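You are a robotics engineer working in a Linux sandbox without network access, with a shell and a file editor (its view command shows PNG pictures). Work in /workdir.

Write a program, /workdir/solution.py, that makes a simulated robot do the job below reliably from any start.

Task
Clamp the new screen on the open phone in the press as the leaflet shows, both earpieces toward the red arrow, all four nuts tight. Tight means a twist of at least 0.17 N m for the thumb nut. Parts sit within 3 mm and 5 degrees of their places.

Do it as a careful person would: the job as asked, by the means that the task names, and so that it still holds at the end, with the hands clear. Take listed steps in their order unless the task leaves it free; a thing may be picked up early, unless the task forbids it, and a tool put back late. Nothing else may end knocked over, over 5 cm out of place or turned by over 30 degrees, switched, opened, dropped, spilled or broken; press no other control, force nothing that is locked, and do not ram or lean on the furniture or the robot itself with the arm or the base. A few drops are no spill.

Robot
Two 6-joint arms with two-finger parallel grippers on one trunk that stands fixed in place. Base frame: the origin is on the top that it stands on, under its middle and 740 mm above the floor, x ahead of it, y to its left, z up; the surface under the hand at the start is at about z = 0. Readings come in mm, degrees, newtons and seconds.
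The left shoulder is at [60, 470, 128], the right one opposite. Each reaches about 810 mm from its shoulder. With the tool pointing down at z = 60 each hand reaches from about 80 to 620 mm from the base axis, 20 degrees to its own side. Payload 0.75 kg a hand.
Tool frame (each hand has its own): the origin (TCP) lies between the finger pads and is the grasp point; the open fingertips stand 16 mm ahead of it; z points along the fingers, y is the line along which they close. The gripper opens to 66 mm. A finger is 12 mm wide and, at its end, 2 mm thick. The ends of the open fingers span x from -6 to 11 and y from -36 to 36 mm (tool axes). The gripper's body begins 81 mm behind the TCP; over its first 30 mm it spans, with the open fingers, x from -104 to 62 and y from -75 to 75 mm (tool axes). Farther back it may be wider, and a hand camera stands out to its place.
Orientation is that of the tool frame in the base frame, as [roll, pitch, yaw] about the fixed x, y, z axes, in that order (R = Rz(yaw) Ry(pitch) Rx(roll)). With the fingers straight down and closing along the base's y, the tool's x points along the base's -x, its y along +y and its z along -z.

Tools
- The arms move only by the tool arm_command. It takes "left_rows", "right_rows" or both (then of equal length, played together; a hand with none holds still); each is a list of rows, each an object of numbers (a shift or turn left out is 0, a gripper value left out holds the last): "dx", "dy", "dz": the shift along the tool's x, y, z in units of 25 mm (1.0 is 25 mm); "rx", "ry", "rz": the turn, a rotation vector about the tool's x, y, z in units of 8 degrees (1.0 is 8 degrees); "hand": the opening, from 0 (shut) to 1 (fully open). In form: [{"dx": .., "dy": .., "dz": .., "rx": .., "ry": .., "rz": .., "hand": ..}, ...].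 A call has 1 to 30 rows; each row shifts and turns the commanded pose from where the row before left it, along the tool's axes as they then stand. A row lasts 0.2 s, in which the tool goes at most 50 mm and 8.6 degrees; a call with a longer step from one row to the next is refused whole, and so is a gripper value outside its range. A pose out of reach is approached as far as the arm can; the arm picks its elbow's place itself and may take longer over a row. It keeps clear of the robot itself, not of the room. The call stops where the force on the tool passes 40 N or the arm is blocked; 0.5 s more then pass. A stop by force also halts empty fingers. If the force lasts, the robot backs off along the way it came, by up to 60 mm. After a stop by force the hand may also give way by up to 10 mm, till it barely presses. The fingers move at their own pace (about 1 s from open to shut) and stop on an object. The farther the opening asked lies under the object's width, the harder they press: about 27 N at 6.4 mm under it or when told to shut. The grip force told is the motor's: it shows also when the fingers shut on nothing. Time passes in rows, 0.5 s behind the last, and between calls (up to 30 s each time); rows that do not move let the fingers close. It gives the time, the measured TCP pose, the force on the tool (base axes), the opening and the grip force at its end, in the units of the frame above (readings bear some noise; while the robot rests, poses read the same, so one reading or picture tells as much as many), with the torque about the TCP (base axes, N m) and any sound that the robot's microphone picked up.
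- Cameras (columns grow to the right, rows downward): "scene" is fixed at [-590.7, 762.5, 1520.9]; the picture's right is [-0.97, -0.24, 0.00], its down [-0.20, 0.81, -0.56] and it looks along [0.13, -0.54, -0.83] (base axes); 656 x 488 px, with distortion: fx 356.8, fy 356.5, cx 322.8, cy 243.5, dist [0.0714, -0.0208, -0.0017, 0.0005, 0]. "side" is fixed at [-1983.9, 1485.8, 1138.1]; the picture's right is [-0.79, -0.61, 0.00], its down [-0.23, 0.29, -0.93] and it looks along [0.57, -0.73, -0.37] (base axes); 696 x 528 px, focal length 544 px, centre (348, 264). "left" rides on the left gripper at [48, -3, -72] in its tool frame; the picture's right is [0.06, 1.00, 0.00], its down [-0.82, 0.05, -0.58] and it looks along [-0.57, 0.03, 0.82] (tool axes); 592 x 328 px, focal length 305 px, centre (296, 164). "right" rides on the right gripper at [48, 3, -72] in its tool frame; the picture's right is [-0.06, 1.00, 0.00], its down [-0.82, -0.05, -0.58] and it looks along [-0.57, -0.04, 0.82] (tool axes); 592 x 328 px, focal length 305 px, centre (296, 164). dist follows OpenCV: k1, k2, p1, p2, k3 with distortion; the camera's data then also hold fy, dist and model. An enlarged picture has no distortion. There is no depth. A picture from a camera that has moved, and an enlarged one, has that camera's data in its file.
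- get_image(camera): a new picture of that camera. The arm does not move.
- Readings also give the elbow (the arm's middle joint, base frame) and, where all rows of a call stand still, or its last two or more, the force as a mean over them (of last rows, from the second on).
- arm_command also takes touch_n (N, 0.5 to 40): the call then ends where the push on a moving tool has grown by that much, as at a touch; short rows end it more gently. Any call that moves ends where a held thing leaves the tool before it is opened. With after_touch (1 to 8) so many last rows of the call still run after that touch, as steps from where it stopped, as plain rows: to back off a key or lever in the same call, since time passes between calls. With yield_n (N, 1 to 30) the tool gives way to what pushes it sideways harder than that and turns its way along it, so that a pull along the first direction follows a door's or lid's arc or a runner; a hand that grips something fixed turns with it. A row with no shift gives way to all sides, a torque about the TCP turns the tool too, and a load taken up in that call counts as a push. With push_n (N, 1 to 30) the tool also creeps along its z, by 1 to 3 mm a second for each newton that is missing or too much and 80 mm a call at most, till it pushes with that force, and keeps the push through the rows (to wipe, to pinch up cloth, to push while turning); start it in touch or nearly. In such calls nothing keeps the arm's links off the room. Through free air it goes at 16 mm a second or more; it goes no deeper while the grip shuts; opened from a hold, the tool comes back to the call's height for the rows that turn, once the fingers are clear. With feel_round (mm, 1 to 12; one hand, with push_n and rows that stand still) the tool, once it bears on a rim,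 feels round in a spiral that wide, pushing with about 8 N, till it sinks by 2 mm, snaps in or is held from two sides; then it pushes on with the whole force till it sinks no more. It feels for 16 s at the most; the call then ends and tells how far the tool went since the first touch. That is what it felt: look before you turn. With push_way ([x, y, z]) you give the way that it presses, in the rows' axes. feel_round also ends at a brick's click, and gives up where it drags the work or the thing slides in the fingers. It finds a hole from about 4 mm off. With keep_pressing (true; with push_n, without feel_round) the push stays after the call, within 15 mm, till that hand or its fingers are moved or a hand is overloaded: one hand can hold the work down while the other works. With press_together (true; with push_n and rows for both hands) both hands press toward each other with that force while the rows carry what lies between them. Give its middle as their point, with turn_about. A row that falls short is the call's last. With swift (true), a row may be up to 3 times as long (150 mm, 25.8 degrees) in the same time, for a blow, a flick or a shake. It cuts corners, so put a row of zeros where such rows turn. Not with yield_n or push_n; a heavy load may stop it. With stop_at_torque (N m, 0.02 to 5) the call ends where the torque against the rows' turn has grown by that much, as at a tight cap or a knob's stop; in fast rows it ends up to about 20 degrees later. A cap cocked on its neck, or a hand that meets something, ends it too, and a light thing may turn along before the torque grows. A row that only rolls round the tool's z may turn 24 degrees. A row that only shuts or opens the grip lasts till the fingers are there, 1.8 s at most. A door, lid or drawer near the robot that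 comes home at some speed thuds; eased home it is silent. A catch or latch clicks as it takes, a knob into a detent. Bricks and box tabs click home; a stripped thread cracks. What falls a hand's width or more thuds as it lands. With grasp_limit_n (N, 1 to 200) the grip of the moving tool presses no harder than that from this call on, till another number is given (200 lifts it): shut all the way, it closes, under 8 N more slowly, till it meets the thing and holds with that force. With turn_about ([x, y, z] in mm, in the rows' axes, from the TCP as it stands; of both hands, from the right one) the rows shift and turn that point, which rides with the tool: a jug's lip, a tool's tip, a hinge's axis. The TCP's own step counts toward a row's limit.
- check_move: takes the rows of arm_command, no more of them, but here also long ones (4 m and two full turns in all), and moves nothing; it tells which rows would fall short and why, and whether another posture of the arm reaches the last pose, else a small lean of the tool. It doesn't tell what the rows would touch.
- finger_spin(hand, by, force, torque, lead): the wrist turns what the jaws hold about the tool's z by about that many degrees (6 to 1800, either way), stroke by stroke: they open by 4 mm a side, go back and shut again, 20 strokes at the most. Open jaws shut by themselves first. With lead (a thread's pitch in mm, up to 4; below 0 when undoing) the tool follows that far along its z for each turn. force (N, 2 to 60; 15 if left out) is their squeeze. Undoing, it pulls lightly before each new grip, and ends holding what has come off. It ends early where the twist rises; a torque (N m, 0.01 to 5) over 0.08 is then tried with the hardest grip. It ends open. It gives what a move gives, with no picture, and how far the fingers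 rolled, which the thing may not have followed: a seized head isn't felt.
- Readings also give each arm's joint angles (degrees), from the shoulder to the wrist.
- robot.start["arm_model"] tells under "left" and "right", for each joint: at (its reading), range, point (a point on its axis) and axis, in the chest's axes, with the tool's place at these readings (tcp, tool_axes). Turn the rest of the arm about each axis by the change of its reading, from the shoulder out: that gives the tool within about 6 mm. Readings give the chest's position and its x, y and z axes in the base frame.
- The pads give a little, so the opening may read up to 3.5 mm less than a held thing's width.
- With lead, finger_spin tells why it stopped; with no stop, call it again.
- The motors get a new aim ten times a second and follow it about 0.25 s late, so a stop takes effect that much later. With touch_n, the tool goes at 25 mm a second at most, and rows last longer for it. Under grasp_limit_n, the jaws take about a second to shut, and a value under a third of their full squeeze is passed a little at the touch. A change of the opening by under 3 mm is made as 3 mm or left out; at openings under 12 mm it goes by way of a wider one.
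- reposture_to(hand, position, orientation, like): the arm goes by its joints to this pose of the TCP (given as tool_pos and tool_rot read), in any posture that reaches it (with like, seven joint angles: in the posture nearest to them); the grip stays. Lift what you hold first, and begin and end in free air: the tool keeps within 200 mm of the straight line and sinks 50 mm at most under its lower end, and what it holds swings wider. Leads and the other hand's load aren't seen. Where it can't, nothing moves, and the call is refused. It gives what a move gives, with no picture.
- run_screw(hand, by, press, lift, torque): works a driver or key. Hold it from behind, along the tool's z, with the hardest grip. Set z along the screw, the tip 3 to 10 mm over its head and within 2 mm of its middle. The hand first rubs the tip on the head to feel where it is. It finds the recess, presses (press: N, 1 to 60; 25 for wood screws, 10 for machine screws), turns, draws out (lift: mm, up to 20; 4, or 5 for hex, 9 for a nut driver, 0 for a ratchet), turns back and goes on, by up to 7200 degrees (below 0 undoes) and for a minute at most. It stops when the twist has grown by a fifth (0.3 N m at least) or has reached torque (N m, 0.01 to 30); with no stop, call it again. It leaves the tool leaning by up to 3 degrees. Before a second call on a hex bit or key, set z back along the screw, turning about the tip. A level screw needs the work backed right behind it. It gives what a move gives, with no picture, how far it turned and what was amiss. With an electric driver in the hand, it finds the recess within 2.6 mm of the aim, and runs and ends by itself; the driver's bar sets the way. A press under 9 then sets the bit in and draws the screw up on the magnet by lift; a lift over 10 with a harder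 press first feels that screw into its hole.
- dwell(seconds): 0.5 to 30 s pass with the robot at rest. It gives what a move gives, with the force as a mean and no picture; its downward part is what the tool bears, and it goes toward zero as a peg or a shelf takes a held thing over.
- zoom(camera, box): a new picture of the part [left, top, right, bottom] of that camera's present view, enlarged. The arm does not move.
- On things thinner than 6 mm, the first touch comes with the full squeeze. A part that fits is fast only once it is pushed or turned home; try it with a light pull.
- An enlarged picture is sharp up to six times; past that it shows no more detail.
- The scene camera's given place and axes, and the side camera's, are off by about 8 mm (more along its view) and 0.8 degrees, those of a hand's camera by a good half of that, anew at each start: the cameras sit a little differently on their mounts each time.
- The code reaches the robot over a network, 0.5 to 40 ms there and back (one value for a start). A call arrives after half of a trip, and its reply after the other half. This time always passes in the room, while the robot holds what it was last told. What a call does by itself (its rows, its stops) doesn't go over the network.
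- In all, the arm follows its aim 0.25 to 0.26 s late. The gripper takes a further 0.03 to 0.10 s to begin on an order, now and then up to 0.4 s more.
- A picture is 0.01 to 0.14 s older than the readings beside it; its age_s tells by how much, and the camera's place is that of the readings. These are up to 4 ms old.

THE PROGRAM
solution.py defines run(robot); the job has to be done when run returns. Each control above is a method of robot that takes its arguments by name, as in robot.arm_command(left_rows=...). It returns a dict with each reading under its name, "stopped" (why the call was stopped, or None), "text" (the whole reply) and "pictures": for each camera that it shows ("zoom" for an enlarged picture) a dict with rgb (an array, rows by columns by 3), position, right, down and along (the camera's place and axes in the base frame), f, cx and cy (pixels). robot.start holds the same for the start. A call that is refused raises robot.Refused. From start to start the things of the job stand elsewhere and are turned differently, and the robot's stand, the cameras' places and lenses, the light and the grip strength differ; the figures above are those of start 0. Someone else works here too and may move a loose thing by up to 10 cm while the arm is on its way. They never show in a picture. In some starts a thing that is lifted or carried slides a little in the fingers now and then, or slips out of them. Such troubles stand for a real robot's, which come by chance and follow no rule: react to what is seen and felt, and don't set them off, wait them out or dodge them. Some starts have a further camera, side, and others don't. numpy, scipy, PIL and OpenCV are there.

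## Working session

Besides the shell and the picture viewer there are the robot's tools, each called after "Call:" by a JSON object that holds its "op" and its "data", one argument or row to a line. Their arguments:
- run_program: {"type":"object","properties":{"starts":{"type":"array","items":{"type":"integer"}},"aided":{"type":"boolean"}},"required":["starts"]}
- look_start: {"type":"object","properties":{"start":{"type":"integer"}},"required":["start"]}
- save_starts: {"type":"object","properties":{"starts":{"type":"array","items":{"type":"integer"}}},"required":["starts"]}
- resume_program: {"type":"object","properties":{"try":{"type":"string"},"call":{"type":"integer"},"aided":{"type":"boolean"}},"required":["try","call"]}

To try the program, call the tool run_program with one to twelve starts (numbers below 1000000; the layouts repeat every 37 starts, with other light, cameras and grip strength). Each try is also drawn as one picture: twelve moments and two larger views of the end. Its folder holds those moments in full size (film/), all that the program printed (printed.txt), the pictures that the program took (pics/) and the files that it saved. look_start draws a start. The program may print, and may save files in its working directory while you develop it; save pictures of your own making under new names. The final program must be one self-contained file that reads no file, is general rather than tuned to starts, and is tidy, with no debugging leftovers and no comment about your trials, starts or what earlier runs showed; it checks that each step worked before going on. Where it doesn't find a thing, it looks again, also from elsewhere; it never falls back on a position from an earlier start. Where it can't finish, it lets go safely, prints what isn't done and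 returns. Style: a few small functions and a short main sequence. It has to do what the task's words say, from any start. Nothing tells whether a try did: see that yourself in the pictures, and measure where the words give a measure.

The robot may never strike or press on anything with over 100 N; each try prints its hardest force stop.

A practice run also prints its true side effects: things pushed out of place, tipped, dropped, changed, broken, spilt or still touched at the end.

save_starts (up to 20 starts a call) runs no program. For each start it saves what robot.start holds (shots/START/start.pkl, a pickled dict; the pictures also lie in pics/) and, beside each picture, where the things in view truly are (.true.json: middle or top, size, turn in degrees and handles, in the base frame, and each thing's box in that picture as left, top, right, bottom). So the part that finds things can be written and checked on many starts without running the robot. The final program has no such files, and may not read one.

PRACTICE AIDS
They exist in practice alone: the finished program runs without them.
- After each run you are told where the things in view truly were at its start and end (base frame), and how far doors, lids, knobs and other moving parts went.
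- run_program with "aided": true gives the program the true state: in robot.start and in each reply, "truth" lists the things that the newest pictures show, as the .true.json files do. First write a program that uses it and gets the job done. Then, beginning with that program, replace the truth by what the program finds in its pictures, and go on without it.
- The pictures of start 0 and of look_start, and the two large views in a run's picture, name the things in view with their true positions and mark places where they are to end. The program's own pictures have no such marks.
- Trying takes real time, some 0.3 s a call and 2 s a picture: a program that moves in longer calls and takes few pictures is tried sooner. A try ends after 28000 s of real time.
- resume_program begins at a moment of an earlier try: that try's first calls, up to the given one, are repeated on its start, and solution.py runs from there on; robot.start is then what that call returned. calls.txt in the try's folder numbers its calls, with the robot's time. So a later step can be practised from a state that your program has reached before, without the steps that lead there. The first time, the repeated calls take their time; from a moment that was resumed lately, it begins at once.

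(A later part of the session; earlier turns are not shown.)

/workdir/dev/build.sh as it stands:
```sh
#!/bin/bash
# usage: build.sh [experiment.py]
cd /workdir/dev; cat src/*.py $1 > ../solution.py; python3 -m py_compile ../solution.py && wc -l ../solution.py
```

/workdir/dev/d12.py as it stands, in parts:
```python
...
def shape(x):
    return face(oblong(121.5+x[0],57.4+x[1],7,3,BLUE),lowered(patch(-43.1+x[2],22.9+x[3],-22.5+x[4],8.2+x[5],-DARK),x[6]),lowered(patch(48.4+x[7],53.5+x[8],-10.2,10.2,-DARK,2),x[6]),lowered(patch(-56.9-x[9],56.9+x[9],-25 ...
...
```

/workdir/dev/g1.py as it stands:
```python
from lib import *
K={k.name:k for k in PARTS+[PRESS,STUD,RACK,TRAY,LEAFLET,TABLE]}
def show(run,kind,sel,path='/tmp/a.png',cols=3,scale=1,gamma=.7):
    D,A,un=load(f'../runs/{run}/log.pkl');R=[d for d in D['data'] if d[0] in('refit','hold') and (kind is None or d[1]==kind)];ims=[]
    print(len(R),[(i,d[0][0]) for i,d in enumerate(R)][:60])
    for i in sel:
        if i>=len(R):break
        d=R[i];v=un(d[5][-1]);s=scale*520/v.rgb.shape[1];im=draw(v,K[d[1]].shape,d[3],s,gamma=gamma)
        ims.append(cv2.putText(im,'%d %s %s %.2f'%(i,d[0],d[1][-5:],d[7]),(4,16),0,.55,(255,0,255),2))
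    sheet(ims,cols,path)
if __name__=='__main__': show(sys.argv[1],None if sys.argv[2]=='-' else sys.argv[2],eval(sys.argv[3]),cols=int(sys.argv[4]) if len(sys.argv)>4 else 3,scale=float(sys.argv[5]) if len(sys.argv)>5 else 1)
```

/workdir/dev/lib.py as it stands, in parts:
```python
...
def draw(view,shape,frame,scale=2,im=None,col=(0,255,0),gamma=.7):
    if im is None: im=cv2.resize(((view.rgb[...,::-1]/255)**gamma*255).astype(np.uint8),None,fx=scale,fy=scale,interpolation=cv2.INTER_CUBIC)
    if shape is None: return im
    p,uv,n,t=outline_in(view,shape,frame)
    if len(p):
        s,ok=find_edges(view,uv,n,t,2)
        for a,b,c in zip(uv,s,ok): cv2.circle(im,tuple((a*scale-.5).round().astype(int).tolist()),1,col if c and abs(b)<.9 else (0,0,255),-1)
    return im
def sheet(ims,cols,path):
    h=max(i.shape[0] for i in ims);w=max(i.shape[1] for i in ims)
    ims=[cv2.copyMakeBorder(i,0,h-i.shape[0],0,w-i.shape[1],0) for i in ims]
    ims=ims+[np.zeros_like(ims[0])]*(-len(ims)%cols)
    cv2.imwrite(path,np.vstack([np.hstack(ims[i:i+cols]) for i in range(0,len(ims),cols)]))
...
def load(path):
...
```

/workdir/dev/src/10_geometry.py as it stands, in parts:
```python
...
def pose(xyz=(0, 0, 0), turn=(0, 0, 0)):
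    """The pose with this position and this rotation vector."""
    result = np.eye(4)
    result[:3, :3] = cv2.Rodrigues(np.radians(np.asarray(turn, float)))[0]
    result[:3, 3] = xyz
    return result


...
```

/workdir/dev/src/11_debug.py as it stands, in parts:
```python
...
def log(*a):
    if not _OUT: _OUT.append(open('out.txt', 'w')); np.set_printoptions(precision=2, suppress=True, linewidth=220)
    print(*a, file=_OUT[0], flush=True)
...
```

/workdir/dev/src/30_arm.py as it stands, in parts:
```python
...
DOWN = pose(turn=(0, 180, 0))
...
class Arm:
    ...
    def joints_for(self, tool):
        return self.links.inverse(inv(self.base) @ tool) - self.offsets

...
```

```bash
cd /workdir; grep -v "hover\|sink\|  turn\|candidate\|rooms" runs/019_start0/out.txt | tail -22 | cut -c1-210; cat dev/lib.py; cd dev; ./build.sh; python3 g1.py 019_start0 'thumb nut' 'range(0,0)'; cat ../runs/019_start0/printed.txt | tail -3; python3 - <<'EOF'
import json
for t in json.load(open('/workdir/start0/pics/000_scene.true.json')): 
    if 'nut' in str(t): print(t)
EOF
```

```text
  nut [-0.4  -0.07  7.74] yaw 23.9 ray [ 29. -38. 131.]
ASIDE thumb nut right [ 298. -461.    9.] 65 1760.0
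  refit thumb nut [   0.5    7.8   -5.6  -13.   -84.  -127.3] z 16.8 lean 0 0.27 0.27 17
  refit thumb nut [  1.4   3.6 -10.1  -0.7 168.2  37.4] z 11.1 lean 90 0.79 0.79 60
  grip [  3.  11.   6. -27.  36.  71.] 37.0 to [ 335. -420.   14.    0.    0.  -45.]
  refit thumb nut [0.2 0.9 0.1 0.3 0.  3.3] z 12.0 lean 91 0.72 0.63 99
  shut 22.9 [-0.22 -0.12 -0.66] 27.0
  hold [-0.1 -0.   1.5 -0.  -4.8  1.2] 0.66 31 opening 22.9
PICK thumb nut right 1887.2
  refit thumb nut [  0.4  -0.4 -11.6 160.6  79.5  -0.2] z -0.3 lean 179 1.0 1.0 88
  sits thumb nut [171.4 290.7 -82.1  57.6 169.8  -0.1]
ASIDE thumb nut right [ 334. -420.    7.] 179 1892.3
  refit thumb nut [-0.2 -0.1 -0.5  0.2  0.4 -0.3] z 0.2 lean 180 0.94 0.94 83
  grip [ 13.  -4. -18. 162. -21.  62.] 37.0 to [ 414. -414.   12.  -93.  -39.  -80.]
  refit thumb nut [ 0.1  0.   0.1 -0.   0.4 -0. ] z 0.2 lean 180 0.88 0.84 155
  shut 22.1 [-0.72  0.82 -0.12] 26.9
  hold [ 1.6 -0.2  0.3 -0.2  0.2  1.5] 0.88 65 opening 22.1
TROUBLE the thumb nut cannot be gripped 1933.0
STOCK [(' nut', 411, -420, 11, 90)] missing []
TROUBLE the thumb nut cannot be gripped 2034.0
STOCK [(' nut', 410, -420, 12, 90)] missing []
TROUBLE the thumb nut cannot be gripped 2135.1
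import glob,pickle,os,sys,time
_d=os.path.dirname(os.path.abspath(__file__))
for _f in sorted(glob.glob(_d+'/src/*.py')): exec(compile(open(_f).read(),_f,'exec'))
np.set_printoptions(precision=2,suppress=True,linewidth=200)
def draw(view,shape,frame,scale=2,im=None,col=(0,255,0),gamma=.7):
    if im is None: im=cv2.resize(((view.rgb[...,::-1]/255)**gamma*255).astype(np.uint8),None,fx=scale,fy=scale,interpolation=cv2.INTER_CUBIC)
    if shape is None: return im
    p,uv,n,t=outline_in(view,shape,frame)
    if len(p):
        s,ok=find_edges(view,uv,n,t,2)
        for a,b,c in zip(uv,s,ok): cv2.circle(im,tuple((a*scale-.5).round().astype(int).tolist()),1,col if c and abs(b)<.9 else (0,0,255),-1)
    return im
def sheet(ims,cols,path):
    h=max(i.shape[0] for i in ims);w=max(i.shape[1] for i in ims)
    ims=[cv2.copyMakeBorder(i,0,h-i.shape[0],0,w-i.shape[1],0) for i in ims]
    ims=ims+[np.zeros_like(ims[0])]*(-len(ims)%cols)
    cv2.imwrite(path,np.vstack([np.hstack(ims[i:i+cols]) for i in range(0,len(ims),cols)]))
def rd(r,h):
    t=np.eye(4);t[:3,3]=r[h+'_tool_pos'];t[:3,:3]=Rotation.from_euler('xyz',r[h+'_tool_rot'],degrees=True).as_matrix();return t
class FakeRobot:
    def __init__(s,start): s.start=start
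def load(path):
    D=pickle.load(open(path,'rb'));r=FakeRobot(D['start']);A={}
    for s in('left','right'):
        a=A[s]=Arm(r,s)
        if 'cal' in D: a.offsets,a.mount,b=D['cal'][s];a.base=pose(b) if len(b)==3 else b
    def un(p,at=None):
        if p is None:return None
        a=A[p['side']];a.q=p['q'];a.opening=p['opening'];v=View(a,p)
        return v if at is None else View(a,p,FINEST_SCALE*norm(at-v.pose[:3,3])/p['f'])
    return D,A,un
1553 ../solution.py
57 [(0, 'r'), (1, 'r'), (2, 'h'), (3, 'h'), (4, 'r'), (5, 'r'), (6, 'r'), (7, 'r'), (8, 'r'), (9, 'r'), (10, 'r'), (11, 'r'), (12, 'r'), (13, 'r'), (14, 'r'), (15, 'r'), (16, 'r'), (17, 'r'), (18, 'r'), (19, 'r'), (20, 'r'), (21, 'r'), (22, 'r'), (23, 'r'), (24, 'r'), (25, 'r'), (26, 'r'), (27, 'r'), (28, 'r'), (29, 'r'), (30, 'r'), (31, 'r'), (32, 'h'), (33, 'h'), (34, 'r'), (35, 'r'), (36, 'r'), (37, 'r'), (38, 'r'), (39, 'r'), (40, 'r'), (41, 'h'), (42, 'r'), (43, 'r'), (44, 'h'), (45, 'h'), (46, 'r'), (47, 'r'), (48, 'r'), (49, 'r'), (50, 'r'), (51, 'r'), (52, 'h'), (53, 'r'), (54, 'r'), (55, 'r'), (56, 'h')]
Not done: thumb nut, tightening the nuts, as the thumb nut cannot be gripped.Traceback (most recent call last):
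  File "/workdir/dev/g1.py", line 11, in <module>
    if __name__=='__main__': show(sys.argv[1],None if sys.argv[2]=='-' else sys.argv[2],eval(sys.argv[3]),cols=int(sys.argv[4]) if len(sys.argv)>4 else 3,scale=float(sys.argv[5]) if len(sys.argv)>5 else 1)
                             ~~~~^^^^^^^^^^^^^^^^^^^^^^^^^^^^^^^^^^^^^^^^^^^^^^^^^^^^^^^^^^^^^^^^^^^^^^^^^^^^^^^^^^^^^^^^^^^^^^^^^^^^^^^^^^^^^^^^^^^^^^^^^^^^^^^^^^^^^^^^^^^^^^^^^^^^^^^^^^^^^^^^^^^^^^^^^^^^
  File "/workdir/dev/g1.py", line 10, in show
    sheet(ims,cols,path)
    ~~~~~^^^^^^^^^^^^^^^
  File "/workdir/dev/lib.py", line 14, in sheet
    h=max(i.shape[0] for i in ims);w=max(i.shape[1] for i in ims)
ValueError: max() iterable argument is empty
Traceback (most recent call last):
  File "<stdin>", line 2, in <module>
FileNotFoundError: [Errno 2] No such file or directory: '/workdir/start0/pics/000_scene.true.json'
```

```bash
cd /workdir/dev; python3 g1.py 019_start0 'thumb nut' '[7,9,15,17,36,39,40,41,42,43,44,53,54,55,56]' 3 0.9 >/dev/null; ls ../shots | tr '\n' ' '; ls ../shots/0 ../shots/0/pics; python3 - <<'EOF'
import json,glob
seen={}
for s in range(20):
    T={}
    for f in glob.glob(f'/workdir/shots/{s}/pics/*.true.json'):
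        d=json.load(open(f))
        for t in (d if isinstance(d,list) else d.get('things',[])):
            T[(t['name'],tuple(t.get('centre',t.get('top',[]))))]=t
    print(s,[(t['name'][-4:],[int(x) for x in t['centre']],t.get('tilt')) for t in T.values() if 'centre' in t and (t.get('tilt',0)>2 or (t['name']=='thumb nut' and t['centre'][2]>8)) and t['name']!='leaflet'])
EOF
```

```text
0 1 10 11 12 13 14 15 16 17 18 19 2 3 4 5 6 7 8 9 ../shots/0:
pics
start.pkl

../shots/0/pics:
000_left.json
000_left.png
000_left.true.json
000_right.json
000_right.png
000_right.true.json
000_scene.json
000_scene.png
000_scene.true.json
000_side.json
000_side.png
000_side.true.json
0 [(' nut', [297, -463, 12], 90)]
1 [(' nut', [247, -99, 17], 0)]
2 [(' bed', [439, 272, 17], 7)]
3 [(' nut', [194, 54, 15], 0)]
4 []
5 []
6 []
7 [(' bed', [380, 379, 17], 7), (' nut', [455, -168, 21], 0)]
8 []
9 [(' nut', [206, -146, 17], 0)]
10 [(' nut', [226, -337, 15], 0)]
11 []
12 []
13 [(' nut', [424, -173, 7], 180)]
14 []
15 []
16 []
17 []
18 []
19 []
```

View /tmp/a.png

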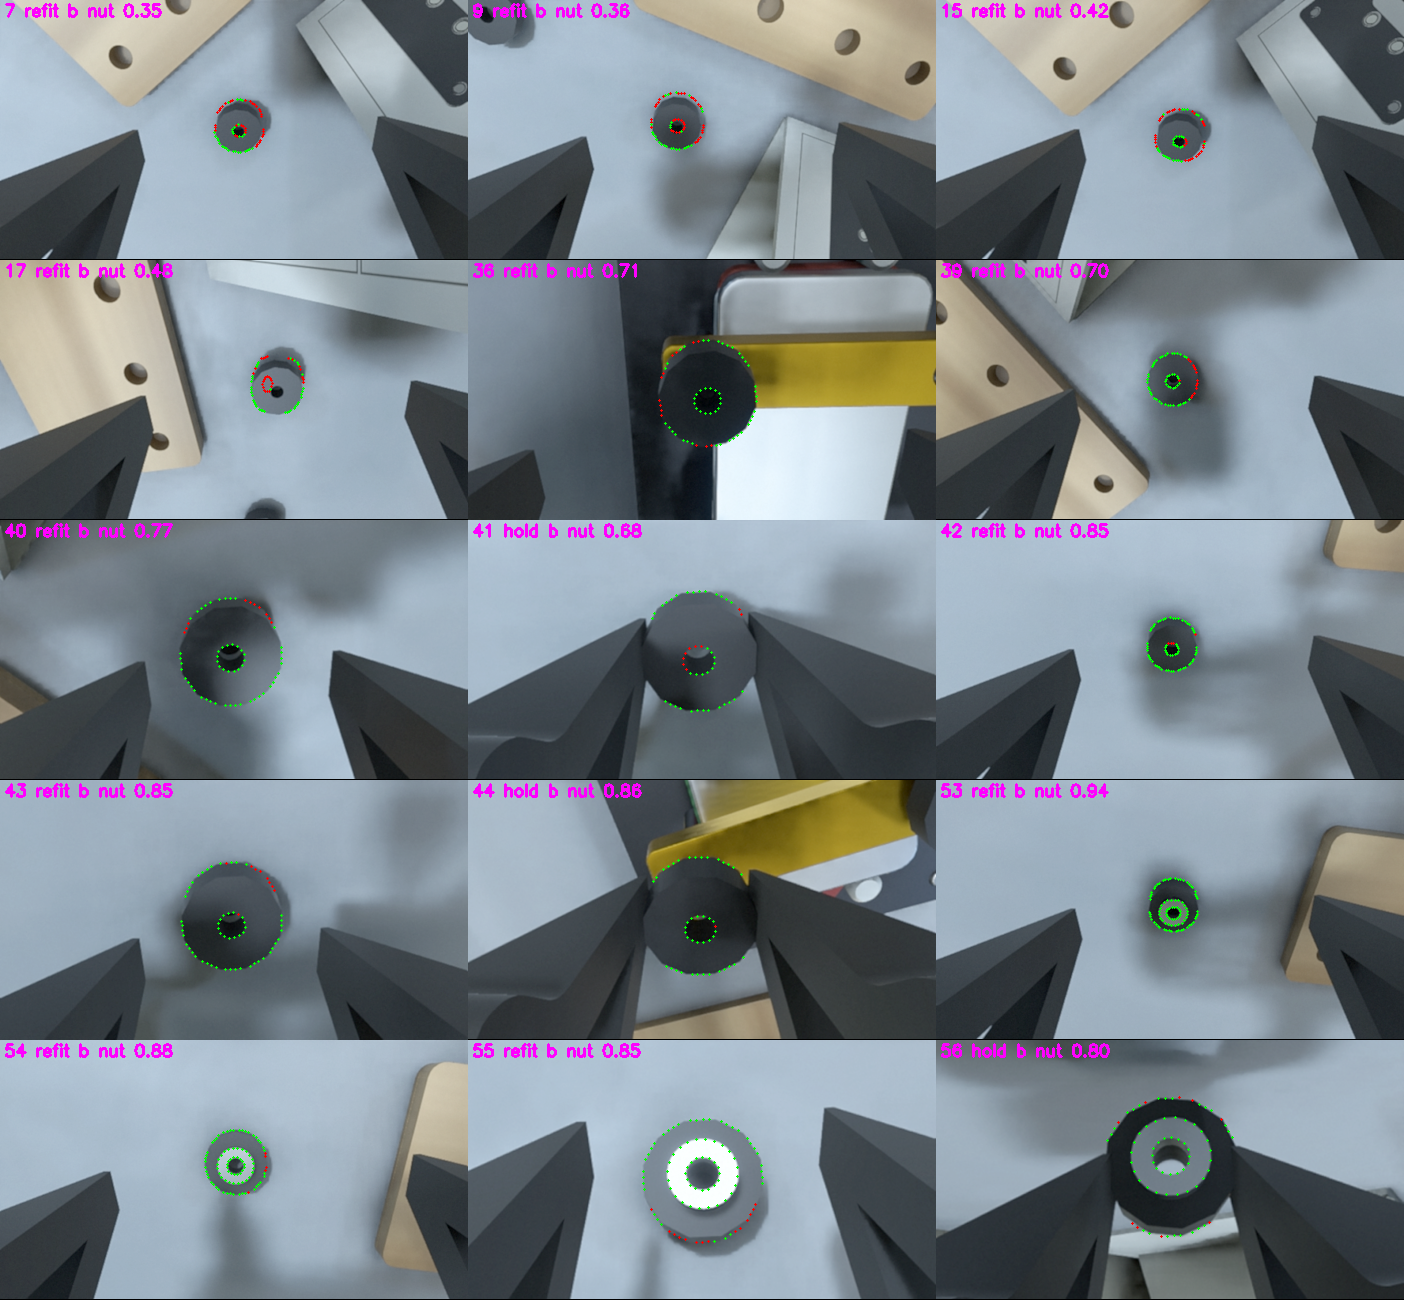

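```bash
cd /workdir/dev; python3 g1.py 019_start0 'thumb nut' '[38,49,50,51,52]' 3 1 >/dev/null;  grep -v "hover\|sink\|  turn\|candidate\|rooms" ../runs/019_start14/out.txt | awk '/DONE pad/{c++} c>=1' | cut -c1-190 | head -150
```

```text
DONE pad 595.8
PICK pressure plate right 382.2
  refit pressure plate [ 0.4 -0.9 -0.3  0.6 -0.7  0.1] z 6.5 lean 1 1.0 1.0 92
  refit thumb nut [ 0.7  0.1  0.8  0.2  0.  -8.3] z 22.1 lean 0 0.91 0.91 58
  sits pressure plate [-229.2   46.1  -46.5    0.4   -0.4   26.5]
  grip [ 1.  0. 11.  0. -0.  0.] 66 [ 63.  -1. 136.   0.  47. -56.] [ 71.  32.  76.  -1.  75. -22.]
  refit pressure plate [-0.   0.2  0.4  0.3  0.2  0.1] z 7.0 lean 1 0.93 0.83 148
  shut 57.4 [ 0.13 -0.07  0.03] 31.3
  hold [ 1.2 -0.3 -0.8  0.3 -0.4  0. ] 0.74 43 opening 57.4
  hold [-0.7  0.2 -0.3  0.1  0.8  0.3] 0.71 41 opening 57.4
  gate 25.4 True [ 0.28  0.44 20.35]
  hold [-2.7  0.2 -0.9 -1.  -2.9 -1.2] 0.79 45 opening 57.4
  gate 5.0 True [3.77 0.69 1.39]
  refit pressure plate [-2.5 -0.3 -2.9 -0.6  1.5 -0.9] z 50.8 lean 1 0.88 0.88 64
  sits pressure plate [ 1.6  0.4 -2.2  0.1 -0.7 -0.1]
DONE pressure plate 653.2
PICK clamp bar left 602.7
  refit clamp bar [-0.9  0.  -1.5 -0.3  1.2 -0.1] z 8.0 lean 1 0.98 0.98 130
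  sits clamp bar [120.2  34.7 -55.   -1.1   0.8  72.7]
  grip [ -1.   0.   9.   0.  -0. 180.] 29.6 [-53.  34.  80.  -3.  67.  54.] [-68.  26.  83.  -2.  73. -68.]
  refit clamp bar [ 0.   0.  -0.  -0.  -0.2 -0.1] z 8.0 lean 1 0.82 0.57 184
  shut 16.9 [ 0.72  0.34 -0.15] 31.1
  hold [ 0.5 -0.  -1.4  0.1  0.7 -0.2] 0.77 43 opening 16.9
  hold [ 0.  -0.  -0.  -0.1  0.   0. ] 0.84 46 opening 16.9
  gate 17.4 True [-0.71  0.42 12.6 ]
  hold [ 0.1 -0.1 -0.6  0.   3.6 -0.3] 0.91 52 opening 16.9
  hold [ 0.1  0.1 -0.3  0.2  0.3  0.3] 0.74 42 opening 16.9
  gate 17.4 True [-0.06  0.12 13.58]
  hold [ 0.1 -0.  -0.4  0.1  2.4 -0. ] 0.79 44 opening 16.9
  hold [ 0. -0. -0.  0.  0.  0.] 0.67 36 opening 16.9
  gate 17.4 True [-0.52  0.38 13.77]
  hold [-0.   0.  -0.   0.   1.5 -0.1] 0.84 49 opening 16.9
  hold [ 0.1 -0.  -0.1  0.   0.2  0.1] 0.76 45 opening 16.9
  gate 17.4 True [ 0.24  0.76 13.74]
  hold [ 0.   0.1 -0.3 -0.   2.5 -0.1] 0.83 50 opening 16.9
  hold [ 0.1 -0.  -0.3  0.1  0.3  0. ] 0.75 44 opening 16.9
  gate 17.4 True [-0.06  0.11 14.26]
  hold [-0.1  0.   0.  -0.   1.6 -0. ] 0.9 55 opening 16.9
  hold [ 0.1 -0.  -0.2  0.   0.3  0. ] 0.85 52 opening 16.9
  gate 17.4 True [-0.22  1.41 13.83]
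  hold [ 0.   0.  -0.1 -0.   0.2 -0.1] 0.76 45 opening 16.9
  hold [-0.  -0.   0.1 -0.   0.8  0.2] 0.87 54 opening 16.9
  gate 17.4 False [-2.24  0.33 18.19]
  hold [ 0.  -0.  -0.1 -0.1  0.1  0. ] 0.77 47 opening 16.9
  hold [-0.   0.   0.  -0.   0.1 -0.1] 0.77 47 opening 16.7
  gate 17.4 True [ 0.59  1.57 14.29]
TROUBLE the clamp bar does not go into its place 802.8
  hold [ 0.2  0.1 -0.1 -0.   2.6 -0.1] 0.83 53 opening 16.9
STOCK [(' bar', 347, 66, 7, 2), (' bar', 200, -390, 4, 0), (' nut', 307, -57, 7, 0), (' nut', 195, -391, 17, 0), (' nut', 154, 75, 7, 0), (' nut', 304, -48, 21, 0)] missing []
PICK clamp bar left 890.7
  refit clamp bar [-0.7 -1.2 -4.3 -0.3 -0.2  0.7] z 8.2 lean 2 0.98 0.98 129
  sits clamp bar [121.2  32.8 -54.8  -1.8   0.2  72.5]
  grip [ -1.   0.  11.   0.  -0. 180.] 29.6 [-54.  34.  80.  -3.  67.  54.] [-68.  26.  83.  -2.  74. -68.]
  refit clamp bar [ 0.1  0.   0.4  0.2 -0.4 -0. ] z 8.6 lean 1 0.85 0.7 191
  shut 16.9 [ 0.57 -0.15 -0.4 ] 30.9
  hold [ 0.5 -0.1 -0.6  0.1  0.4 -0.1] 0.83 48 opening 16.9
  hold [ 0.   0.   0.   0.1  0.1 -0. ] 0.86 49 opening 16.9
  gate 17.4 True [ 0.29  0.22 12.59]
  hold [-0.2 -0.  -0.6  0.1  5.8 -0.1] 0.78 47 opening 16.9
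  hold [ 0.2  0.1 -0.7  0.2  0.6  0.1] 0.83 49 opening 16.9
  gate 17.4 True [ 0.24  0.37 13.39]
  hold [-0.  -0.  -0.3  0.1  3.2 -0.1] 0.8 49 opening 16.9
  hold [ 0.1 -0.  -0.2 -0.   0.8  0. ] 0.85 52 opening 16.9
  gate 17.4 True [-0.34  0.8  13.76]
  hold [-0.   0.  -0.2  0.   2.3 -0.2] 0.85 53 opening 16.9
  hold [ 0.3 -0.  -0.5  0.  -0.   0.1] 0.78 47 opening 16.9
  gate 17.4 True [ 0.79  0.29 14.21]
  hold [-0.3  0.1  0.1 -0.   4.2 -0.3] 0.78 50 opening 16.9
  hold [-0.1 -0.  -0.1 -0.   0.3 -0. ] 0.85 55 opening 16.9
  gate 17.4 True [-0.12  0.09 14.02]
  hold [ 0.   0.  -0.1 -0.1  2.4 -0. ] 0.83 53 opening 16.9
  hold [-0. -0.  0.  0. -0.  0.] 0.86 54 opening 16.7
  gate 17.4 True [-0.05  1.37 14.14]
  hold [-0.   0.  -0.  -0.1  2.2 -0.1] 0.82 54 opening 16.9
  hold [ 0.  -0.   0.   0.1  0.8  0.1] 0.86 55 opening 16.7
  gate 17.4 False [-2.04  0.58 18.26]
  hold [-0.   0.1  0.   0.  -0.  -0.1] 0.86 56 opening 16.7
  hold [ 0.  -0.1 -0.   0.   0.   0.1] 0.85 56 opening 16.7
  gate 17.4 True [ 0.11  1.66 14.09]
TROUBLE the clamp bar does not go into its place 1037.7
  hold [-0.8 -0.   1.6  0.1  2.3  0.1] 0.77 54 opening 16.9
STOCK [(' bar', 350, 65, 5, 2), (' bar', 200, -390, 4, 0), (' nut', 308, -57, 8, 0), (' nut', 154, 75, 7, 0), (' nut', 194, -391, 17, 0), (' nut', 306, -65, 21, 0)] missing []
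PICK clamp bar left 1129.6
  refit clamp bar [-0.7 -0.  -1.4 -0.2  0.4  0.3] z 8.1 lean 2 0.98 0.98 130
  sits clamp bar [123.   32.7 -54.9  -2.2  -0.1  72.8]
  grip [ -1.   0.  11.   0.  -0. 180.] 29.6 [-54.  34.  80.  -2.  66.  53.] [-68.  26.  83.  -2.  74. -68.]
  refit clamp bar [ 0.2 -0.1  0.6 -0.1 -0.5 -0.1] z 8.8 lean 2 0.83 0.64 187
  shut 16.9 [-0.52  0.08  0.41] 31.4
  hold [ 0.5 -0.  -0.9  0.   0.3 -0.1] 0.84 47 opening 16.9
  hold [ 0.   0.1 -0.1  0.   0.1 -0.1] 0.82 45 opening 16.9
  gate 17.4 True [-0.05 -0.57 12.49]
  hold [-0.1 -0.1 -0.5  0.2  5.3  0. ] 0.83 50 opening 16.9
  hold [ 0.1  0.1 -0.5  0.   0.5  0. ] 0.81 47 opening 16.9
  gate 17.4 True [ 0.15 -0.27 13.21]
  hold [-0.  -0.1 -0.3  0.1  2.9  0.1] 0.82 49 opening 16.9
  hold [ 0.1 -0.  -0.2  0.1  0.5 -0.1] 0.86 50 opening 16.9
  gate 17.4 True [-0.25  0.88 13.75]
  hold [-0.1  0.  -0.3 -0.1  4.5 -0.3] 0.85 52 opening 16.9
  hold [ 0.4 -0.  -0.5  0.  -0.1  0. ] 0.83 50 opening 16.9
  gate 17.4 True [ 1.11  0.31 14.22]
  hold [-0.5  0.   0.1 -0.   5.2 -0.1] 0.8 52 opening 16.9
  hold [-0.  -0.  -0.  -0.   0.3 -0.1] 0.86 55 opening 16.9
  gate 17.4 True [-0.05 -0.75 13.8 ]
  refit clamp bar [ 1.5 -0.2  1.9 -0.2 -0.4  0.1] z 65.0 lean 1 0.88 0.88 61
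  sits clamp bar [ 1.5 -0.1  2.   0.1 -0.5 -0. ]
DONE clamp bar 1250.4
PICK clamp bar right 1103.1
  refit clamp bar [ 0.6 -0.   0.7  0.9 -1.1  0.2] z 9.6 lean 1 0.96 0.96 105
  refit thumb nut [ 0.4 -0.3  0.7  0.1 -0.2 -6.6] z 24.7 lean 0 0.83 0.83 53
  sits clamp bar [ -23.8 -345.8  -53.4    1.2   -0.7   33. ]
  grip [ 1.  0.  9.  0. -0.  0.] 29.6 [ 29. -21. 156.   1.  46.  -8.] [69. 24. 86. -1. 71. 66.]
  refit clamp bar [ 0.   0.1  0.3  0.6  0.2 -0. ] z 9.8 lean 2 0.97 0.96 177
  shut 27.0 [-0.59  0.05 -0.35] 30.8
TROUBLE the fingers do not hold the clamp bar 1275.4
STOCK [(' bar', 202, -394, 6, 2), (' nut', 307, -57, 8, 0), (' nut', 154, 75, 7, 0), (' nut', 304, -67, 21, 0), (' nut', 182, -374, 7, 0)] missing []
PICK clamp bar right 1319.1
  refit clamp bar [-0.7 -0.9 -1.4  1.7 -0.  -0.4] z 9.3 lean 3 0.97 0.97 128
  refit thumb nut [  0.   -3.3 -13.9 178.9  14.3  -0.2] z 0.1 lean 179 1.0 1.0 88
  sits clamp bar [ -22.6 -351.1  -53.7    3.2    0.1   33.1]
  grip [26.  0.  9.  0. -0.  0.] 29.6 [ 25. -16. 152.   4.  46. -14.] [66. 26. 84. -1. 72. 64.]
  refit clamp bar [ 0.   0.1  0.6  0.6 -0.2  0.1] z 9.9 lean 4 0.93 0.86 190
  shut 16.9 [-0.57  0.15 -0.22] 31.2
  hold [-2.3 -0.1  0.3 -0.1 -4.6 -0.1] 0.56 24 opening 16.9
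  hold [  0.7  -0.2  -1.3   0.  -11.    0.3] 0.6 27 opening 16.9
  hold [ 0.3 -0.2 -1.1  0.  -5.1  0.3] 0.84 36 opening 16.9
  gate 17.4 True [-0.02 -0.01 10.93]
  hold [-0.5 -0.1  0.5 -0.1 -0.1 -0.4] 0.53 23 opening 16.9
  hold [-0.4  0.   0.4 -0.   0.2 -0.5] 0.67 29 opening 16.9
  hold [-0.2 -0.1  0.6 -0.1 -1.7  0.1] 0.86 36 opening 16.9
  gate 17.4 True [-0.44 -0.34 11.29]
  refit clamp bar [-0.7  0.1  1.4 -0.3  0.5  0.1] z 62.6 lean 1 0.74 0.74 49
  sits clamp bar [-1.   0.2 -0.4 -0.3 -1.3 -0.3]
DONE clamp bar 1408.9
PICK thumb nut right 1408.9
  refit thumb nut [  -2.2    9.4  -13.5 -179.8    4.5   -3.4] z 14.7 lean 178 0.3 0.3 26
  refit thumb nut [ -3.    9.4  -4.4  24.9 -17.3 -96.6] z 23.8 lean 27 0.59 0.59 38
  refit thumb nut [  5.2   1.6 -13.8 178.6   0.7  -0.7] z 14.4 lean 179 0.11 0.11 10
  refit thumb nut [ 0.7  7.1 -1.5 45.2 -3.2  4. ] z 26.6 lean 45 0.44 0.44 28
TROUBLE the thumb nut is not where it was 1417.0
STOCK [(' nut', 182, -377, 8, 180), (' nut', 308, -57, 7, 0), (' nut', 153, 75, 6, 0), (' nut', 161, 80, 20, 0)] missing []
PICK thumb nut right 1463.3
  refit thumb nut [-0.5 -0.3  0.1  0.2 -0.5 -5.2] z 14.1 lean 1 1.0 1.0 64
  sits thumb nut [ 49.9  -0.1 -67.7   0.3  -0.5   5.3]
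  grip [-0. -0.  6.  0. -0. 15.] 37.0 [60. 32. 84. -1. 66. 52.] [75. 36. 63. -1. 83. -2.]
  refit thumb nut [ 0.1  0.1  0.2 -0.2 -0.3 -0. ] z 14.3 lean 1 0.91 0.84 117
  shut 22.5 [-0.55  0.63  0.33] 31.5
  hold [-0.2 -0.5 -0.1  0.1  0.3 -2.4] 0.77 33 opening 22.3
  hold [ 0.3  0.  -0.1 -0.   0.9 -0.3] 0.7 30 opening 22.3
  gate 2.6 True [ 0.05 -0.4   1.1 ]
  refit thumb nut [ 0.3 -0.1  0.3  0.3 -0.6  1.6] z 81.8 lean 1 0.59 0.59 38
```

View /tmp/a.png

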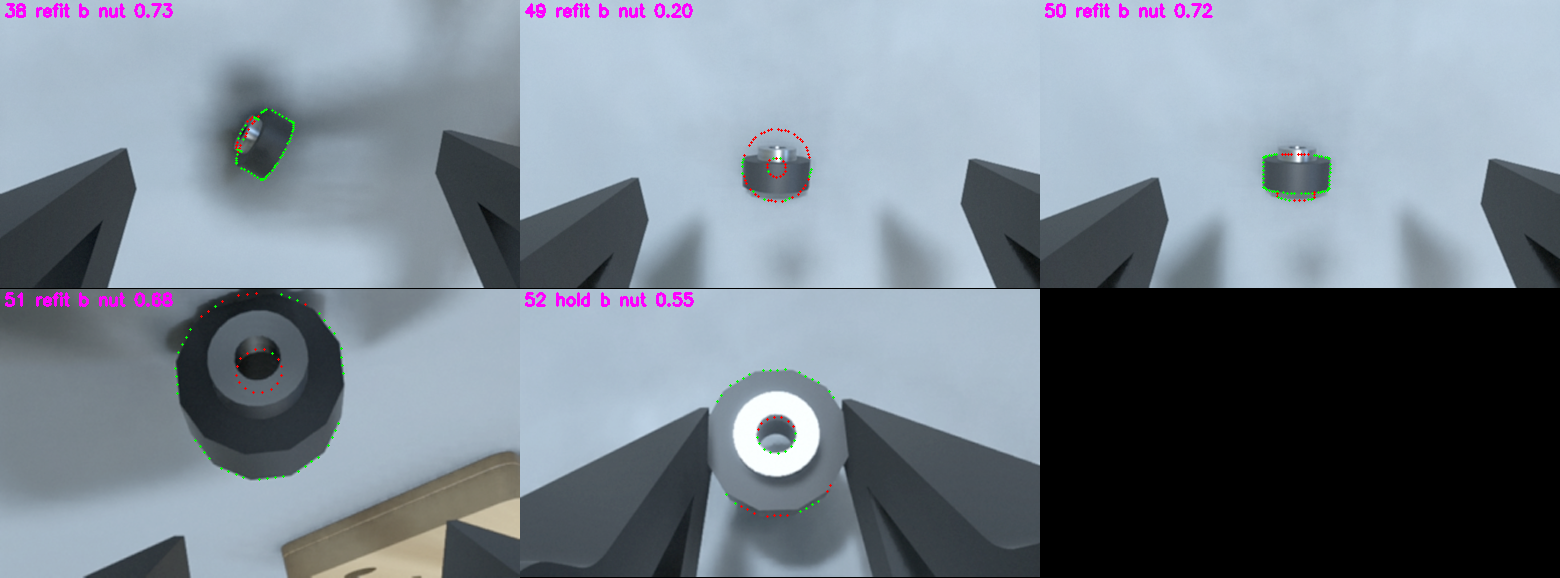

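```bash
cd /workdir/dev; cat mk.py; cat > /tmp/r1.py <<'EOF'
import sys;sys.path.insert(0,'/workdir/dev')
from lib import *
D,A,un=load('/workdir/runs/019_start1/log.pkl');a=A['right'];a.offsets=np.zeros(6);a.base=np.eye(4)
print(a.links.upper,a.links.fore,a.links.hand,a.links.crank,a.links.shoulder,a.links.limits)
for z in(20,60,90,105,140,200):
  for lean in(0,3,8,16,24):
    print(z,lean,[(r,int(a.joints_for(pose(a.links.shoulder*[1,1,0]+[r,0,z],(0,-lean,0))@DOWN)[2])) for r in(500,525,550,565,575,585,600,620,650,700)])
EOF
python3 /tmp/r1.py; for s in 0 1 2 5 7 9 11 13 14 15 16 19; do grep -h calibration ../runs/019_start$s/out.txt | tail -1 | cut -c1-300; done
```

```text
# dry run against the kinematic mock, with vision stubbed out
from d6 import *
import lib, mock
from mock import Mock
class M(Mock):
    Refused=KeyError
    def dwell(s,seconds):s.r['clock']+=seconds;return s.rep()
    def arm_command(s,**k):
        r=Mock.arm_command(s,**k)
        for h in('left','right'): r[h+'_ft_torque']=[0,0,.3]
        return r
    def rep(s):
        for h in('left','right'): s.r[h+'_ft_torque']=[0,0,.3]
        return Mock.rep(s)
K={k.name:k for k in PARTS+[PRESS,STUD,RACK,TRAY,LEAFLET]}
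def world(st):
    b,V,T,D,un,fx=mk(st);th,fx=pickle.load(open(f'/tmp/stock{st}.pkl','rb'))
    b.things=[Thing(K[n],p) for n,p in th];b.fixtures=b.fixtures[:8]+[Thing(K[n],p) for n,p in fx]
    m=b.robot=M(D['start'])
    for a in b.arms: a.robot=m;a.read(m.rep());a.aim=a.q
    b.studs=[stud_frame(b,t.pose) for t in b.fixtures if t.kind is STUD]
    return b
lib.refit=lambda *a:True;lib.identify=lambda *a:True;lib.check_grip=lambda *a:None;lib.refit_hold=lambda *a:0
Arm.aim_for=lambda s,q,w:q;Arm.close_up=lambda s,p:None
if __name__=='__main__':
  for st in map(int,sys.argv[1:]):
    L=[];lib.log=lambda *a:L.append(a);b=world(st);t0=time.time();out=[]
    try:
        *stack,nuts=assembly(b.press,b.studs)
        for step,fn in [(s,install) for s in stack]+[(nuts,clamp)]:
            for i in range(14):
                n=len(L);t1=time.time();r=fn(b,*step)
                for a in L[n:]:
                    if a[0] in('PICK','ASIDE'):out.append('%s%s:%s'%('' if a[0]=='PICK' else 'ASIDE ',a[1][-4:],a[2][0]))
                    if a[0]=='  grip' and (abs(a[1][4])>1 or abs(a[1][3])>1):out[-1]+='(p%d)'%norm(a[1][3:5])
                    if 'rooms' in a[0] and max(a[1])<8:out.append('room%d'%max(a[1]))
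                if time.time()-t1>8:out.append('%ds'%(time.time()-t1))
                if r:break
            else: raise Trouble('endless')
    except Trouble as e: out.append('TROUBLE '+str(e))
    print('==',st,[round(lean_of(s)) for s in b.studs if lean_of(s)>.5],'%.0fs'%(time.time()-t0),' '.join(out),flush=True)
305.9189108244209 300.0500124979167 199.7190526714965 11.226564662189245 [  60. -470.  128.] [[-175. -104.    2. -175. -105. -175.]
 [ 175.   70.  178.  175.  126.  175.]]
20 0 [(500, 77), (525, 68), (550, 57), (565, 49), (575, 43), (585, 35), (600, 11), (620, 11), (650, 11), (700, 11)]
20 3 [(500, 80), (525, 72), (550, 62), (565, 55), (575, 49), (585, 43), (600, 31), (620, 11), (650, 11), (700, 11)]
20 8 [(500, 86), (525, 78), (550, 69), (565, 63), (575, 58), (585, 53), (600, 45), (620, 28), (650, 11), (700, 11)]
20 16 [(500, 94), (525, 87), (550, 79), (565, 74), (575, 70), (585, 66), (600, 60), (620, 50), (650, 26), (700, 11)]
20 24 [(500, 102), (525, 95), (550, 88), (565, 83), (575, 80), (585, 76), (600, 71), (620, 63), (650, 48), (700, 11)]
60 0 [(500, 74), (525, 64), (550, 53), (565, 44), (575, 37), (585, 27), (600, 11), (620, 11), (650, 11), (700, 11)]
60 3 [(500, 77), (525, 68), (550, 58), (565, 50), (575, 45), (585, 38), (600, 20), (620, 11), (650, 11), (700, 11)]
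60 8 [(500, 83), (525, 75), (550, 65), (565, 59), (575, 54), (585, 49), (600, 40), (620, 11), (650, 11), (700, 11)]
60 16 [(500, 91), (525, 84), (550, 76), (565, 71), (575, 67), (585, 63), (600, 56), (620, 45), (650, 11), (700, 11)]
60 24 [(500, 99), (525, 92), (550, 85), (565, 80), (575, 77), (585, 74), (600, 68), (620, 60), (650, 44), (700, 11)]
90 0 [(500, 70), (525, 61), (550, 49), (565, 39), (575, 30), (585, 11), (600, 11), (620, 11), (650, 11), (700, 11)]
90 3 [(500, 74), (525, 65), (550, 54), (565, 46), (575, 39), (585, 31), (600, 11), (620, 11), (650, 11), (700, 11)]
90 8 [(500, 80), (525, 72), (550, 62), (565, 55), (575, 50), (585, 45), (600, 33), (620, 11), (650, 11), (700, 11)]
90 16 [(500, 89), (525, 81), (550, 73), (565, 68), (575, 64), (585, 60), (600, 52), (620, 41), (650, 11), (700, 11)]
90 24 [(500, 97), (525, 90), (550, 83), (565, 78), (575, 75), (585, 71), (600, 65), (620, 57), (650, 40), (700, 11)]
105 0 [(500, 69), (525, 59), (550, 46), (565, 35), (575, 25), (585, 11), (600, 11), (620, 11), (650, 11), (700, 11)]
105 3 [(500, 72), (525, 63), (550, 52), (565, 43), (575, 36), (585, 25), (600, 11), (620, 11), (650, 11), (700, 11)]
105 8 [(500, 78), (525, 70), (550, 60), (565, 53), (575, 48), (585, 42), (600, 29), (620, 11), (650, 11), (700, 11)]
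105 16 [(500, 87), (525, 80), (550, 71), (565, 66), (575, 62), (585, 57), (600, 50), (620, 37), (650, 11), (700, 11)]
105 24 [(500, 95), (525, 89), (550, 81), (565, 76), (575, 73), (585, 69), (600, 64), (620, 55), (650, 37), (700, 11)]
140 0 [(500, 63), (525, 53), (550, 38), (565, 21), (575, 11), (585, 11), (600, 11), (620, 11), (650, 11), (700, 11)]
140 3 [(500, 67), (525, 57), (550, 45), (565, 34), (575, 22), (585, 11), (600, 11), (620, 11), (650, 11), (700, 11)]
140 8 [(500, 74), (525, 65), (550, 54), (565, 46), (575, 40), (585, 32), (600, 11), (620, 11), (650, 11), (700, 11)]
140 16 [(500, 83), (525, 75), (550, 67), (565, 61), (575, 56), (585, 52), (600, 43), (620, 26), (650, 11), (700, 11)]
140 24 [(500, 91), (525, 85), (550, 77), (565, 72), (575, 68), (585, 65), (600, 59), (620, 49), (650, 25), (700, 11)]
200 0 [(500, 51), (525, 36), (550, 11), (565, 11), (575, 11), (585, 11), (600, 11), (620, 11), (650, 11), (700, 11)]
200 3 [(500, 56), (525, 43), (550, 20), (565, 11), (575, 11), (585, 11), (600, 11), (620, 11), (650, 11), (700, 11)]
200 8 [(500, 63), (525, 53), (550, 39), (565, 25), (575, 11), (585, 11), (600, 11), (620, 11), (650, 11), (700, 11)]
200 16 [(500, 73), (525, 65), (550, 55), (565, 48), (575, 42), (585, 35), (600, 15), (620, 11), (650, 11), (700, 11)]
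200 24 [(500, 83), (525, 76), (550, 67), (565, 62), (575, 58), (585, 53), (600, 46), (620, 32), (650, 11), (700, 11)]
calibration [-0.   -0.   -0.   -0.91 -0.15  0.18  3.36 -0.02 -2.42  2.24 -5.51 -5.26  0.59 -0.58  0.06  0.01 -2.21  0.89  0.11 -0.02  0.73 -0.06  0.15 -1.96  0.49 -0.62  0.96  1.18  2.2  -0.22  0.54  0.21 -0.01  2.21 -0.26 -0.15
calibration [ 0.   -0.    0.    1.27  0.22 -0.41 -2.45 -0.75  1.83  0.83  2.74  2.98 -0.17 -0.09 -0.11 -0.1  -0.55 -0.74 -0.16 -0.13  1.29 -0.57  0.07 -2.63  1.32  6.07 -5.95  3.47 -0.22  0.1  -0.   -0.4   0.1   0.55  0.24 -0.25
calibration [ 0.   -0.   -0.   -0.21 -0.37  0.37  2.28 -1.89  0.39 -5.8   2.75  0.13 -0.11  0.32  0.16 -0.05 -1.27  0.65 -0.14  0.06  1.65 -0.14  0.35 -2.44  1.88  0.92 -0.18  0.67  0.35 -0.16  0.7  -0.24  0.05  1.27  0.76 -0.2
calibration [-0.    0.    0.   -0.25 -0.18  0.44  0.76 -0.75 -1.72  0.09  2.3  -3.66  0.15 -0.23 -0.14 -0.01 -1.12  1.04  0.1   0.01  0.43  0.13 -0.29 -1.41  0.25 -0.4  -9.   -4.17  8.65 -0.24 -0.27  0.25  0.01  1.12 -0.05 -0.08
calibration [-0.01  0.   -0.   -1.19 -0.3  -0.2   0.91  2.62  1.12  1.21  3.13  0.66 -0.07  0.42  0.48  0.09 -0.48  0.13  0.14  0.5  -1.04 -0.46  0.33  0.64 -2.24 -0.08 -4.72  1.65  3.12 -0.45  0.46  0.26 -0.09  0.48  0.24  0.15
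calibration [  0.     0.    -0.     0.92   0.67   0.32  -2.01  -0.37   0.32 -11.53  -0.75   3.49   0.47   0.12   0.33  -0.02   1.22   0.67  -0.06  -0.78  -0.39  -0.03  -0.16   1.68   1.35  -1.03  -0.49   4.74   2.6   -0.01  -0.25
calibration [ 0.    0.   -0.   -0.19  0.06  0.01 -0.17  2.08  0.47  4.57  0.68 -0.59 -0.21 -0.04  0.12  0.05  0.73  0.21  0.07  0.03 -0.98  0.41 -0.41  2.12  1.5  -0.88  0.79  5.09 -3.45 -0.46  0.2  -0.28 -0.05 -0.73 -0.03  0.03
calibration [ 0.   -0.   -0.   -0.45 -0.    0.    0.04  0.95 -0.6   1.25 -0.68  0.47 -0.11 -0.01  0.01 -0.01 -1.96 -0.61  0.02 -0.04  0.8   0.86 -0.54 -3.66 -0.63  4.51 -5.53 -2.58  3.71  0.02 -0.62 -0.01  0.01  1.96  1.54 -0.53
calibration [-0.   -0.    0.   -0.35 -0.05 -0.07  0.73 -1.83  2.38 -2.05  2.29 -1.02 -0.45 -0.2   0.32  0.05 -0.31  0.1  -0.17 -0.1  -1.03  0.44 -0.28  2.34 -2.77 -0.37 -5.72  4.09  8.58  0.27 -0.39 -0.13 -0.05  0.31  0.16  0.06
calibration [ 0.02  0.01 -0.    0.86  0.52 -0.41 -2.71 -0.5  -0.16 -3.32  1.    0.62  0.32 -0.13  0.    0.02  1.91 -0.4  -0.11 -0.4  -1.35  1.12 -0.13  3.68 -1.02  2.11  5.76  1.64 -2.27  0.15  0.28 -0.66 -0.02 -1.91  0.25 -0.46
calibration [ 0.   -0.   -0.   -0.41  0.13  0.18  0.85 -0.23  2.1   1.73 -5.39  1.43 -0.25  0.7   0.    0.02  0.22  0.94  0.05 -0.16 -0.14  0.32 -0.61  0.73  0.75 -2.98  0.47  6.71 -1.21 -0.64  0.53  0.06 -0.02 -0.22 -0.17  0.11
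calibration [ 0.    0.    0.   -1.2   0.36  0.04  2.92  1.49 -1.79 -1.73 -0.28 -0.61 -0.24 -0.48 -0.03  0.1   0.46  0.03  0.31 -0.32 -1.46  0.42 -0.07  4.05  0.3  -1.3   1.61 -8.15 -1.44  0.55  0.36 -0.09 -0.1  -0.46  0.34  0.07
```

```bash
cd /workdir/dev; for s in 0 16 19 2; do echo == $s; grep -v "hover\|sink\|  turn\|candidate\|rooms" ../runs/019_start$s/out.txt | awk '/DONE pad/{c++} c>=1' | cut -c1-150 | head -16 | grep -v "PICK\|grip\|shut\|DONE pad"; done; cat > g3.py <<'EOF'
from g1 import *
ims=[]
for run in sys.argv[2:]:
    D,A,un=load(f'../runs/{run}/log.pkl');R=[d for d in D['data'] if d[0] in('refit','hold') and d[1]==sys.argv[1]]
    k=[i for i,d in enumerate(R) if d[0]=='hold'];n=[i for i in k if i+1<len(R) and R[i+1][0]=='refit'][0]
    for d in R[n-1:n+2]:
        v=un(d[5][-1]);s=520/v.rgb.shape[1];im=draw(v,K[d[1]].shape,d[3],s)
        ims.append(cv2.putText(im,'%s %s %.2f'%(run,d[0],d[7]),(4,16),0,.55,(255,0,255),2))
sheet(ims,3,'/tmp/a.png')
EOF
python3 g3.py 'pressure plate' 019_start0 019_start16 019_start19 019_start11
```

```text
== 0
  refit pressure plate [-0.5 -0.2 -0.5  0.5  0.   0.1] z 7.0 lean 0 1.0 1.0 90
  sits pressure plate [-435.2  -28.1  -46.     0.3    0.    52.5]
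  refit pressure plate [ 0.4 -0.   0.2  0.   0.6  0.1] z 7.2 lean 1 0.91 0.81 152
  hold [ 0.4 -0.1 -0.7 -0.4 -0.3 -0.1] 0.95 57 opening 57.4
  hold [-0.3  0.  -0.2 -0.   0.4  0.1] 0.87 52 opening 57.4
  gate 25.4 True [-0.94 -0.68 20.2 ]
  hold [-7.8  0.   0.1  0.1  0.5 -0.1] 0.83 55 opening 57.4
  gate 5.0 True [-8.84 -0.59  0.54]
  refit pressure plate [-1.4 -0.  -0.7 -0.1  1.8  0.1] z 51.1 lean 1 0.9 0.9 73
  sits pressure plate [-10.3  -0.6  -1.9   0.1   1.   -0. ]
TROUBLE the pressure plate does not sit in its place 776.9
STOCK [(' bar', 194, -362, 4, 0), ('late', 215, -53, 46, 1), (' nut', 338, -103, 8, 0), (' nut', 412, -318, 7, 0), (' nut', 393, -411, 7, 0), (' nut',
== 16
  refit pressure plate [ 1.7  1.1 -1.8  0.1 -0.   0.4] z 6.3 lean 0 1.0 1.0 90
  sits pressure plate [-168.4   94.   -46.7    0.2   -0.   -46.4]
  refit pressure plate [-1.  -0.2  0.6 -0.4 -0.6 -0.3] z 6.9 lean 1 0.87 0.87 146
  hold [ 0.4 -0.  -1.4 -0.1  0.2 -0.2] 0.92 54 opening 57.4
  hold [-0.5  0.3  0.2  0.1  0.2  0.4] 0.85 50 opening 57.4
  gate 25.4 True [ 0.54 -0.15 20.47]
  hold [-6.2 -0.  -0.1  0.2 -0.  -0. ] 0.83 53 opening 57.4
  gate 5.0 True [5.86 0.85 0.06]
  refit pressure plate [ 4.1 -0.2 -1.5  0.1 -0.7  0.3] z 50.9 lean 1 0.87 0.87 69
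  sits pressure plate [10.8  0.5 -2.1 -0.3 -0.8 -0.1]
TROUBLE the pressure plate does not sit in its place 611.4
STOCK [(' bar', 304, 122, 5, 0), (' bar', 226, -384, 5, 0), (' nut', 301, -20, 7, 0), (' nut', 299, -107, 7, 0), (' nut', 251, -296, 8, 0), (' nut', 6
== 19
  refit pressure plate [-0.3 -0.4 -0.   0.2  0.1  0. ] z 6.9 lean 0 1.0 1.0 96
  sits pressure plate [-147.    47.2  -46.1    0.3    0.2   55.8]
  refit pressure plate [ 0.   0.   0.3  0.3 -0.1 -0. ] z 7.1 lean 1 0.97 0.92 166
  hold [ 0.7 -0.2 -0.7 -0.6 -0.5 -0.2] 0.97 57 opening 57.5
  hold [ 0.4  0.1  0.3 -0.  -0.6  0.2] 0.9 53 opening 57.5
  gate 25.4 True [ 0.39 -0.16 18.6 ]
  hold [-7.6  0.  -0.1  0.2 -0.2 -0.1] 0.9 57 opening 57.5
  gate 5.0 True [-8.09 -0.25 -0.99]
  refit pressure plate [-2.7  0.1 -0.4  0.3  0.   0.1] z 50.8 lean 1 0.9 0.9 69
  sits pressure plate [-11.1   0.2  -2.2   0.4   1.3  -0.3]
TROUBLE the pressure plate does not sit in its place 666.1
STOCK [(' bar', 155, -24, 5, 0), (' bar', 460, -153, 5, 0), ('late', 365, -48, 47, 1), (' nut', 216, -205, 7, 0), (' nut', 206, -252, 8, 0), (' nut', 
== 2
  refit pressure plate [ 1.5  1.2 -1.4  0.2  0.4 -0.3] z 6.3 lean 0 1.0 1.0 91
  refit thumb nut [  0.1   0.9  -0.3   0.1  -0.1 -11. ] z 22.1 lean 0 0.89 0.89 50
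  sits pressure plate [-53.9 157.  -46.7   0.    0.2 -84.5]
  refit pressure plate [-0.3 -0.1  0.4 -0.3 -0.2 -0.1] z 6.7 lean 0 0.93 0.84 152
  hold [ 0.8 -0.3 -0.8 -0.6 -0.6 -0.4] 0.95 53 opening 57.3
  hold [ 0.1 -0.1 -0.1 -0.1  0.   0. ] 0.96 54 opening 57.3
  gate 25.4 True [ 0.14 -0.25 19.22]
  hold [-9.   0.1 -0.2  0.1 -0.1 -0. ] 0.87 54 opening 57.3
  gate 5.0 True [9.06 0.41 0.31]
  refit pressure plate [ 2.1  0.2 -0.8 -0.1 -0.5 -0.1] z 51.0 lean 1 0.9 0.9 69
  sits pressure plate [11.7  0.5 -2.  -0.  -0.7 -0.1]
TROUBLE the pressure plate does not sit in its place 834.9
```

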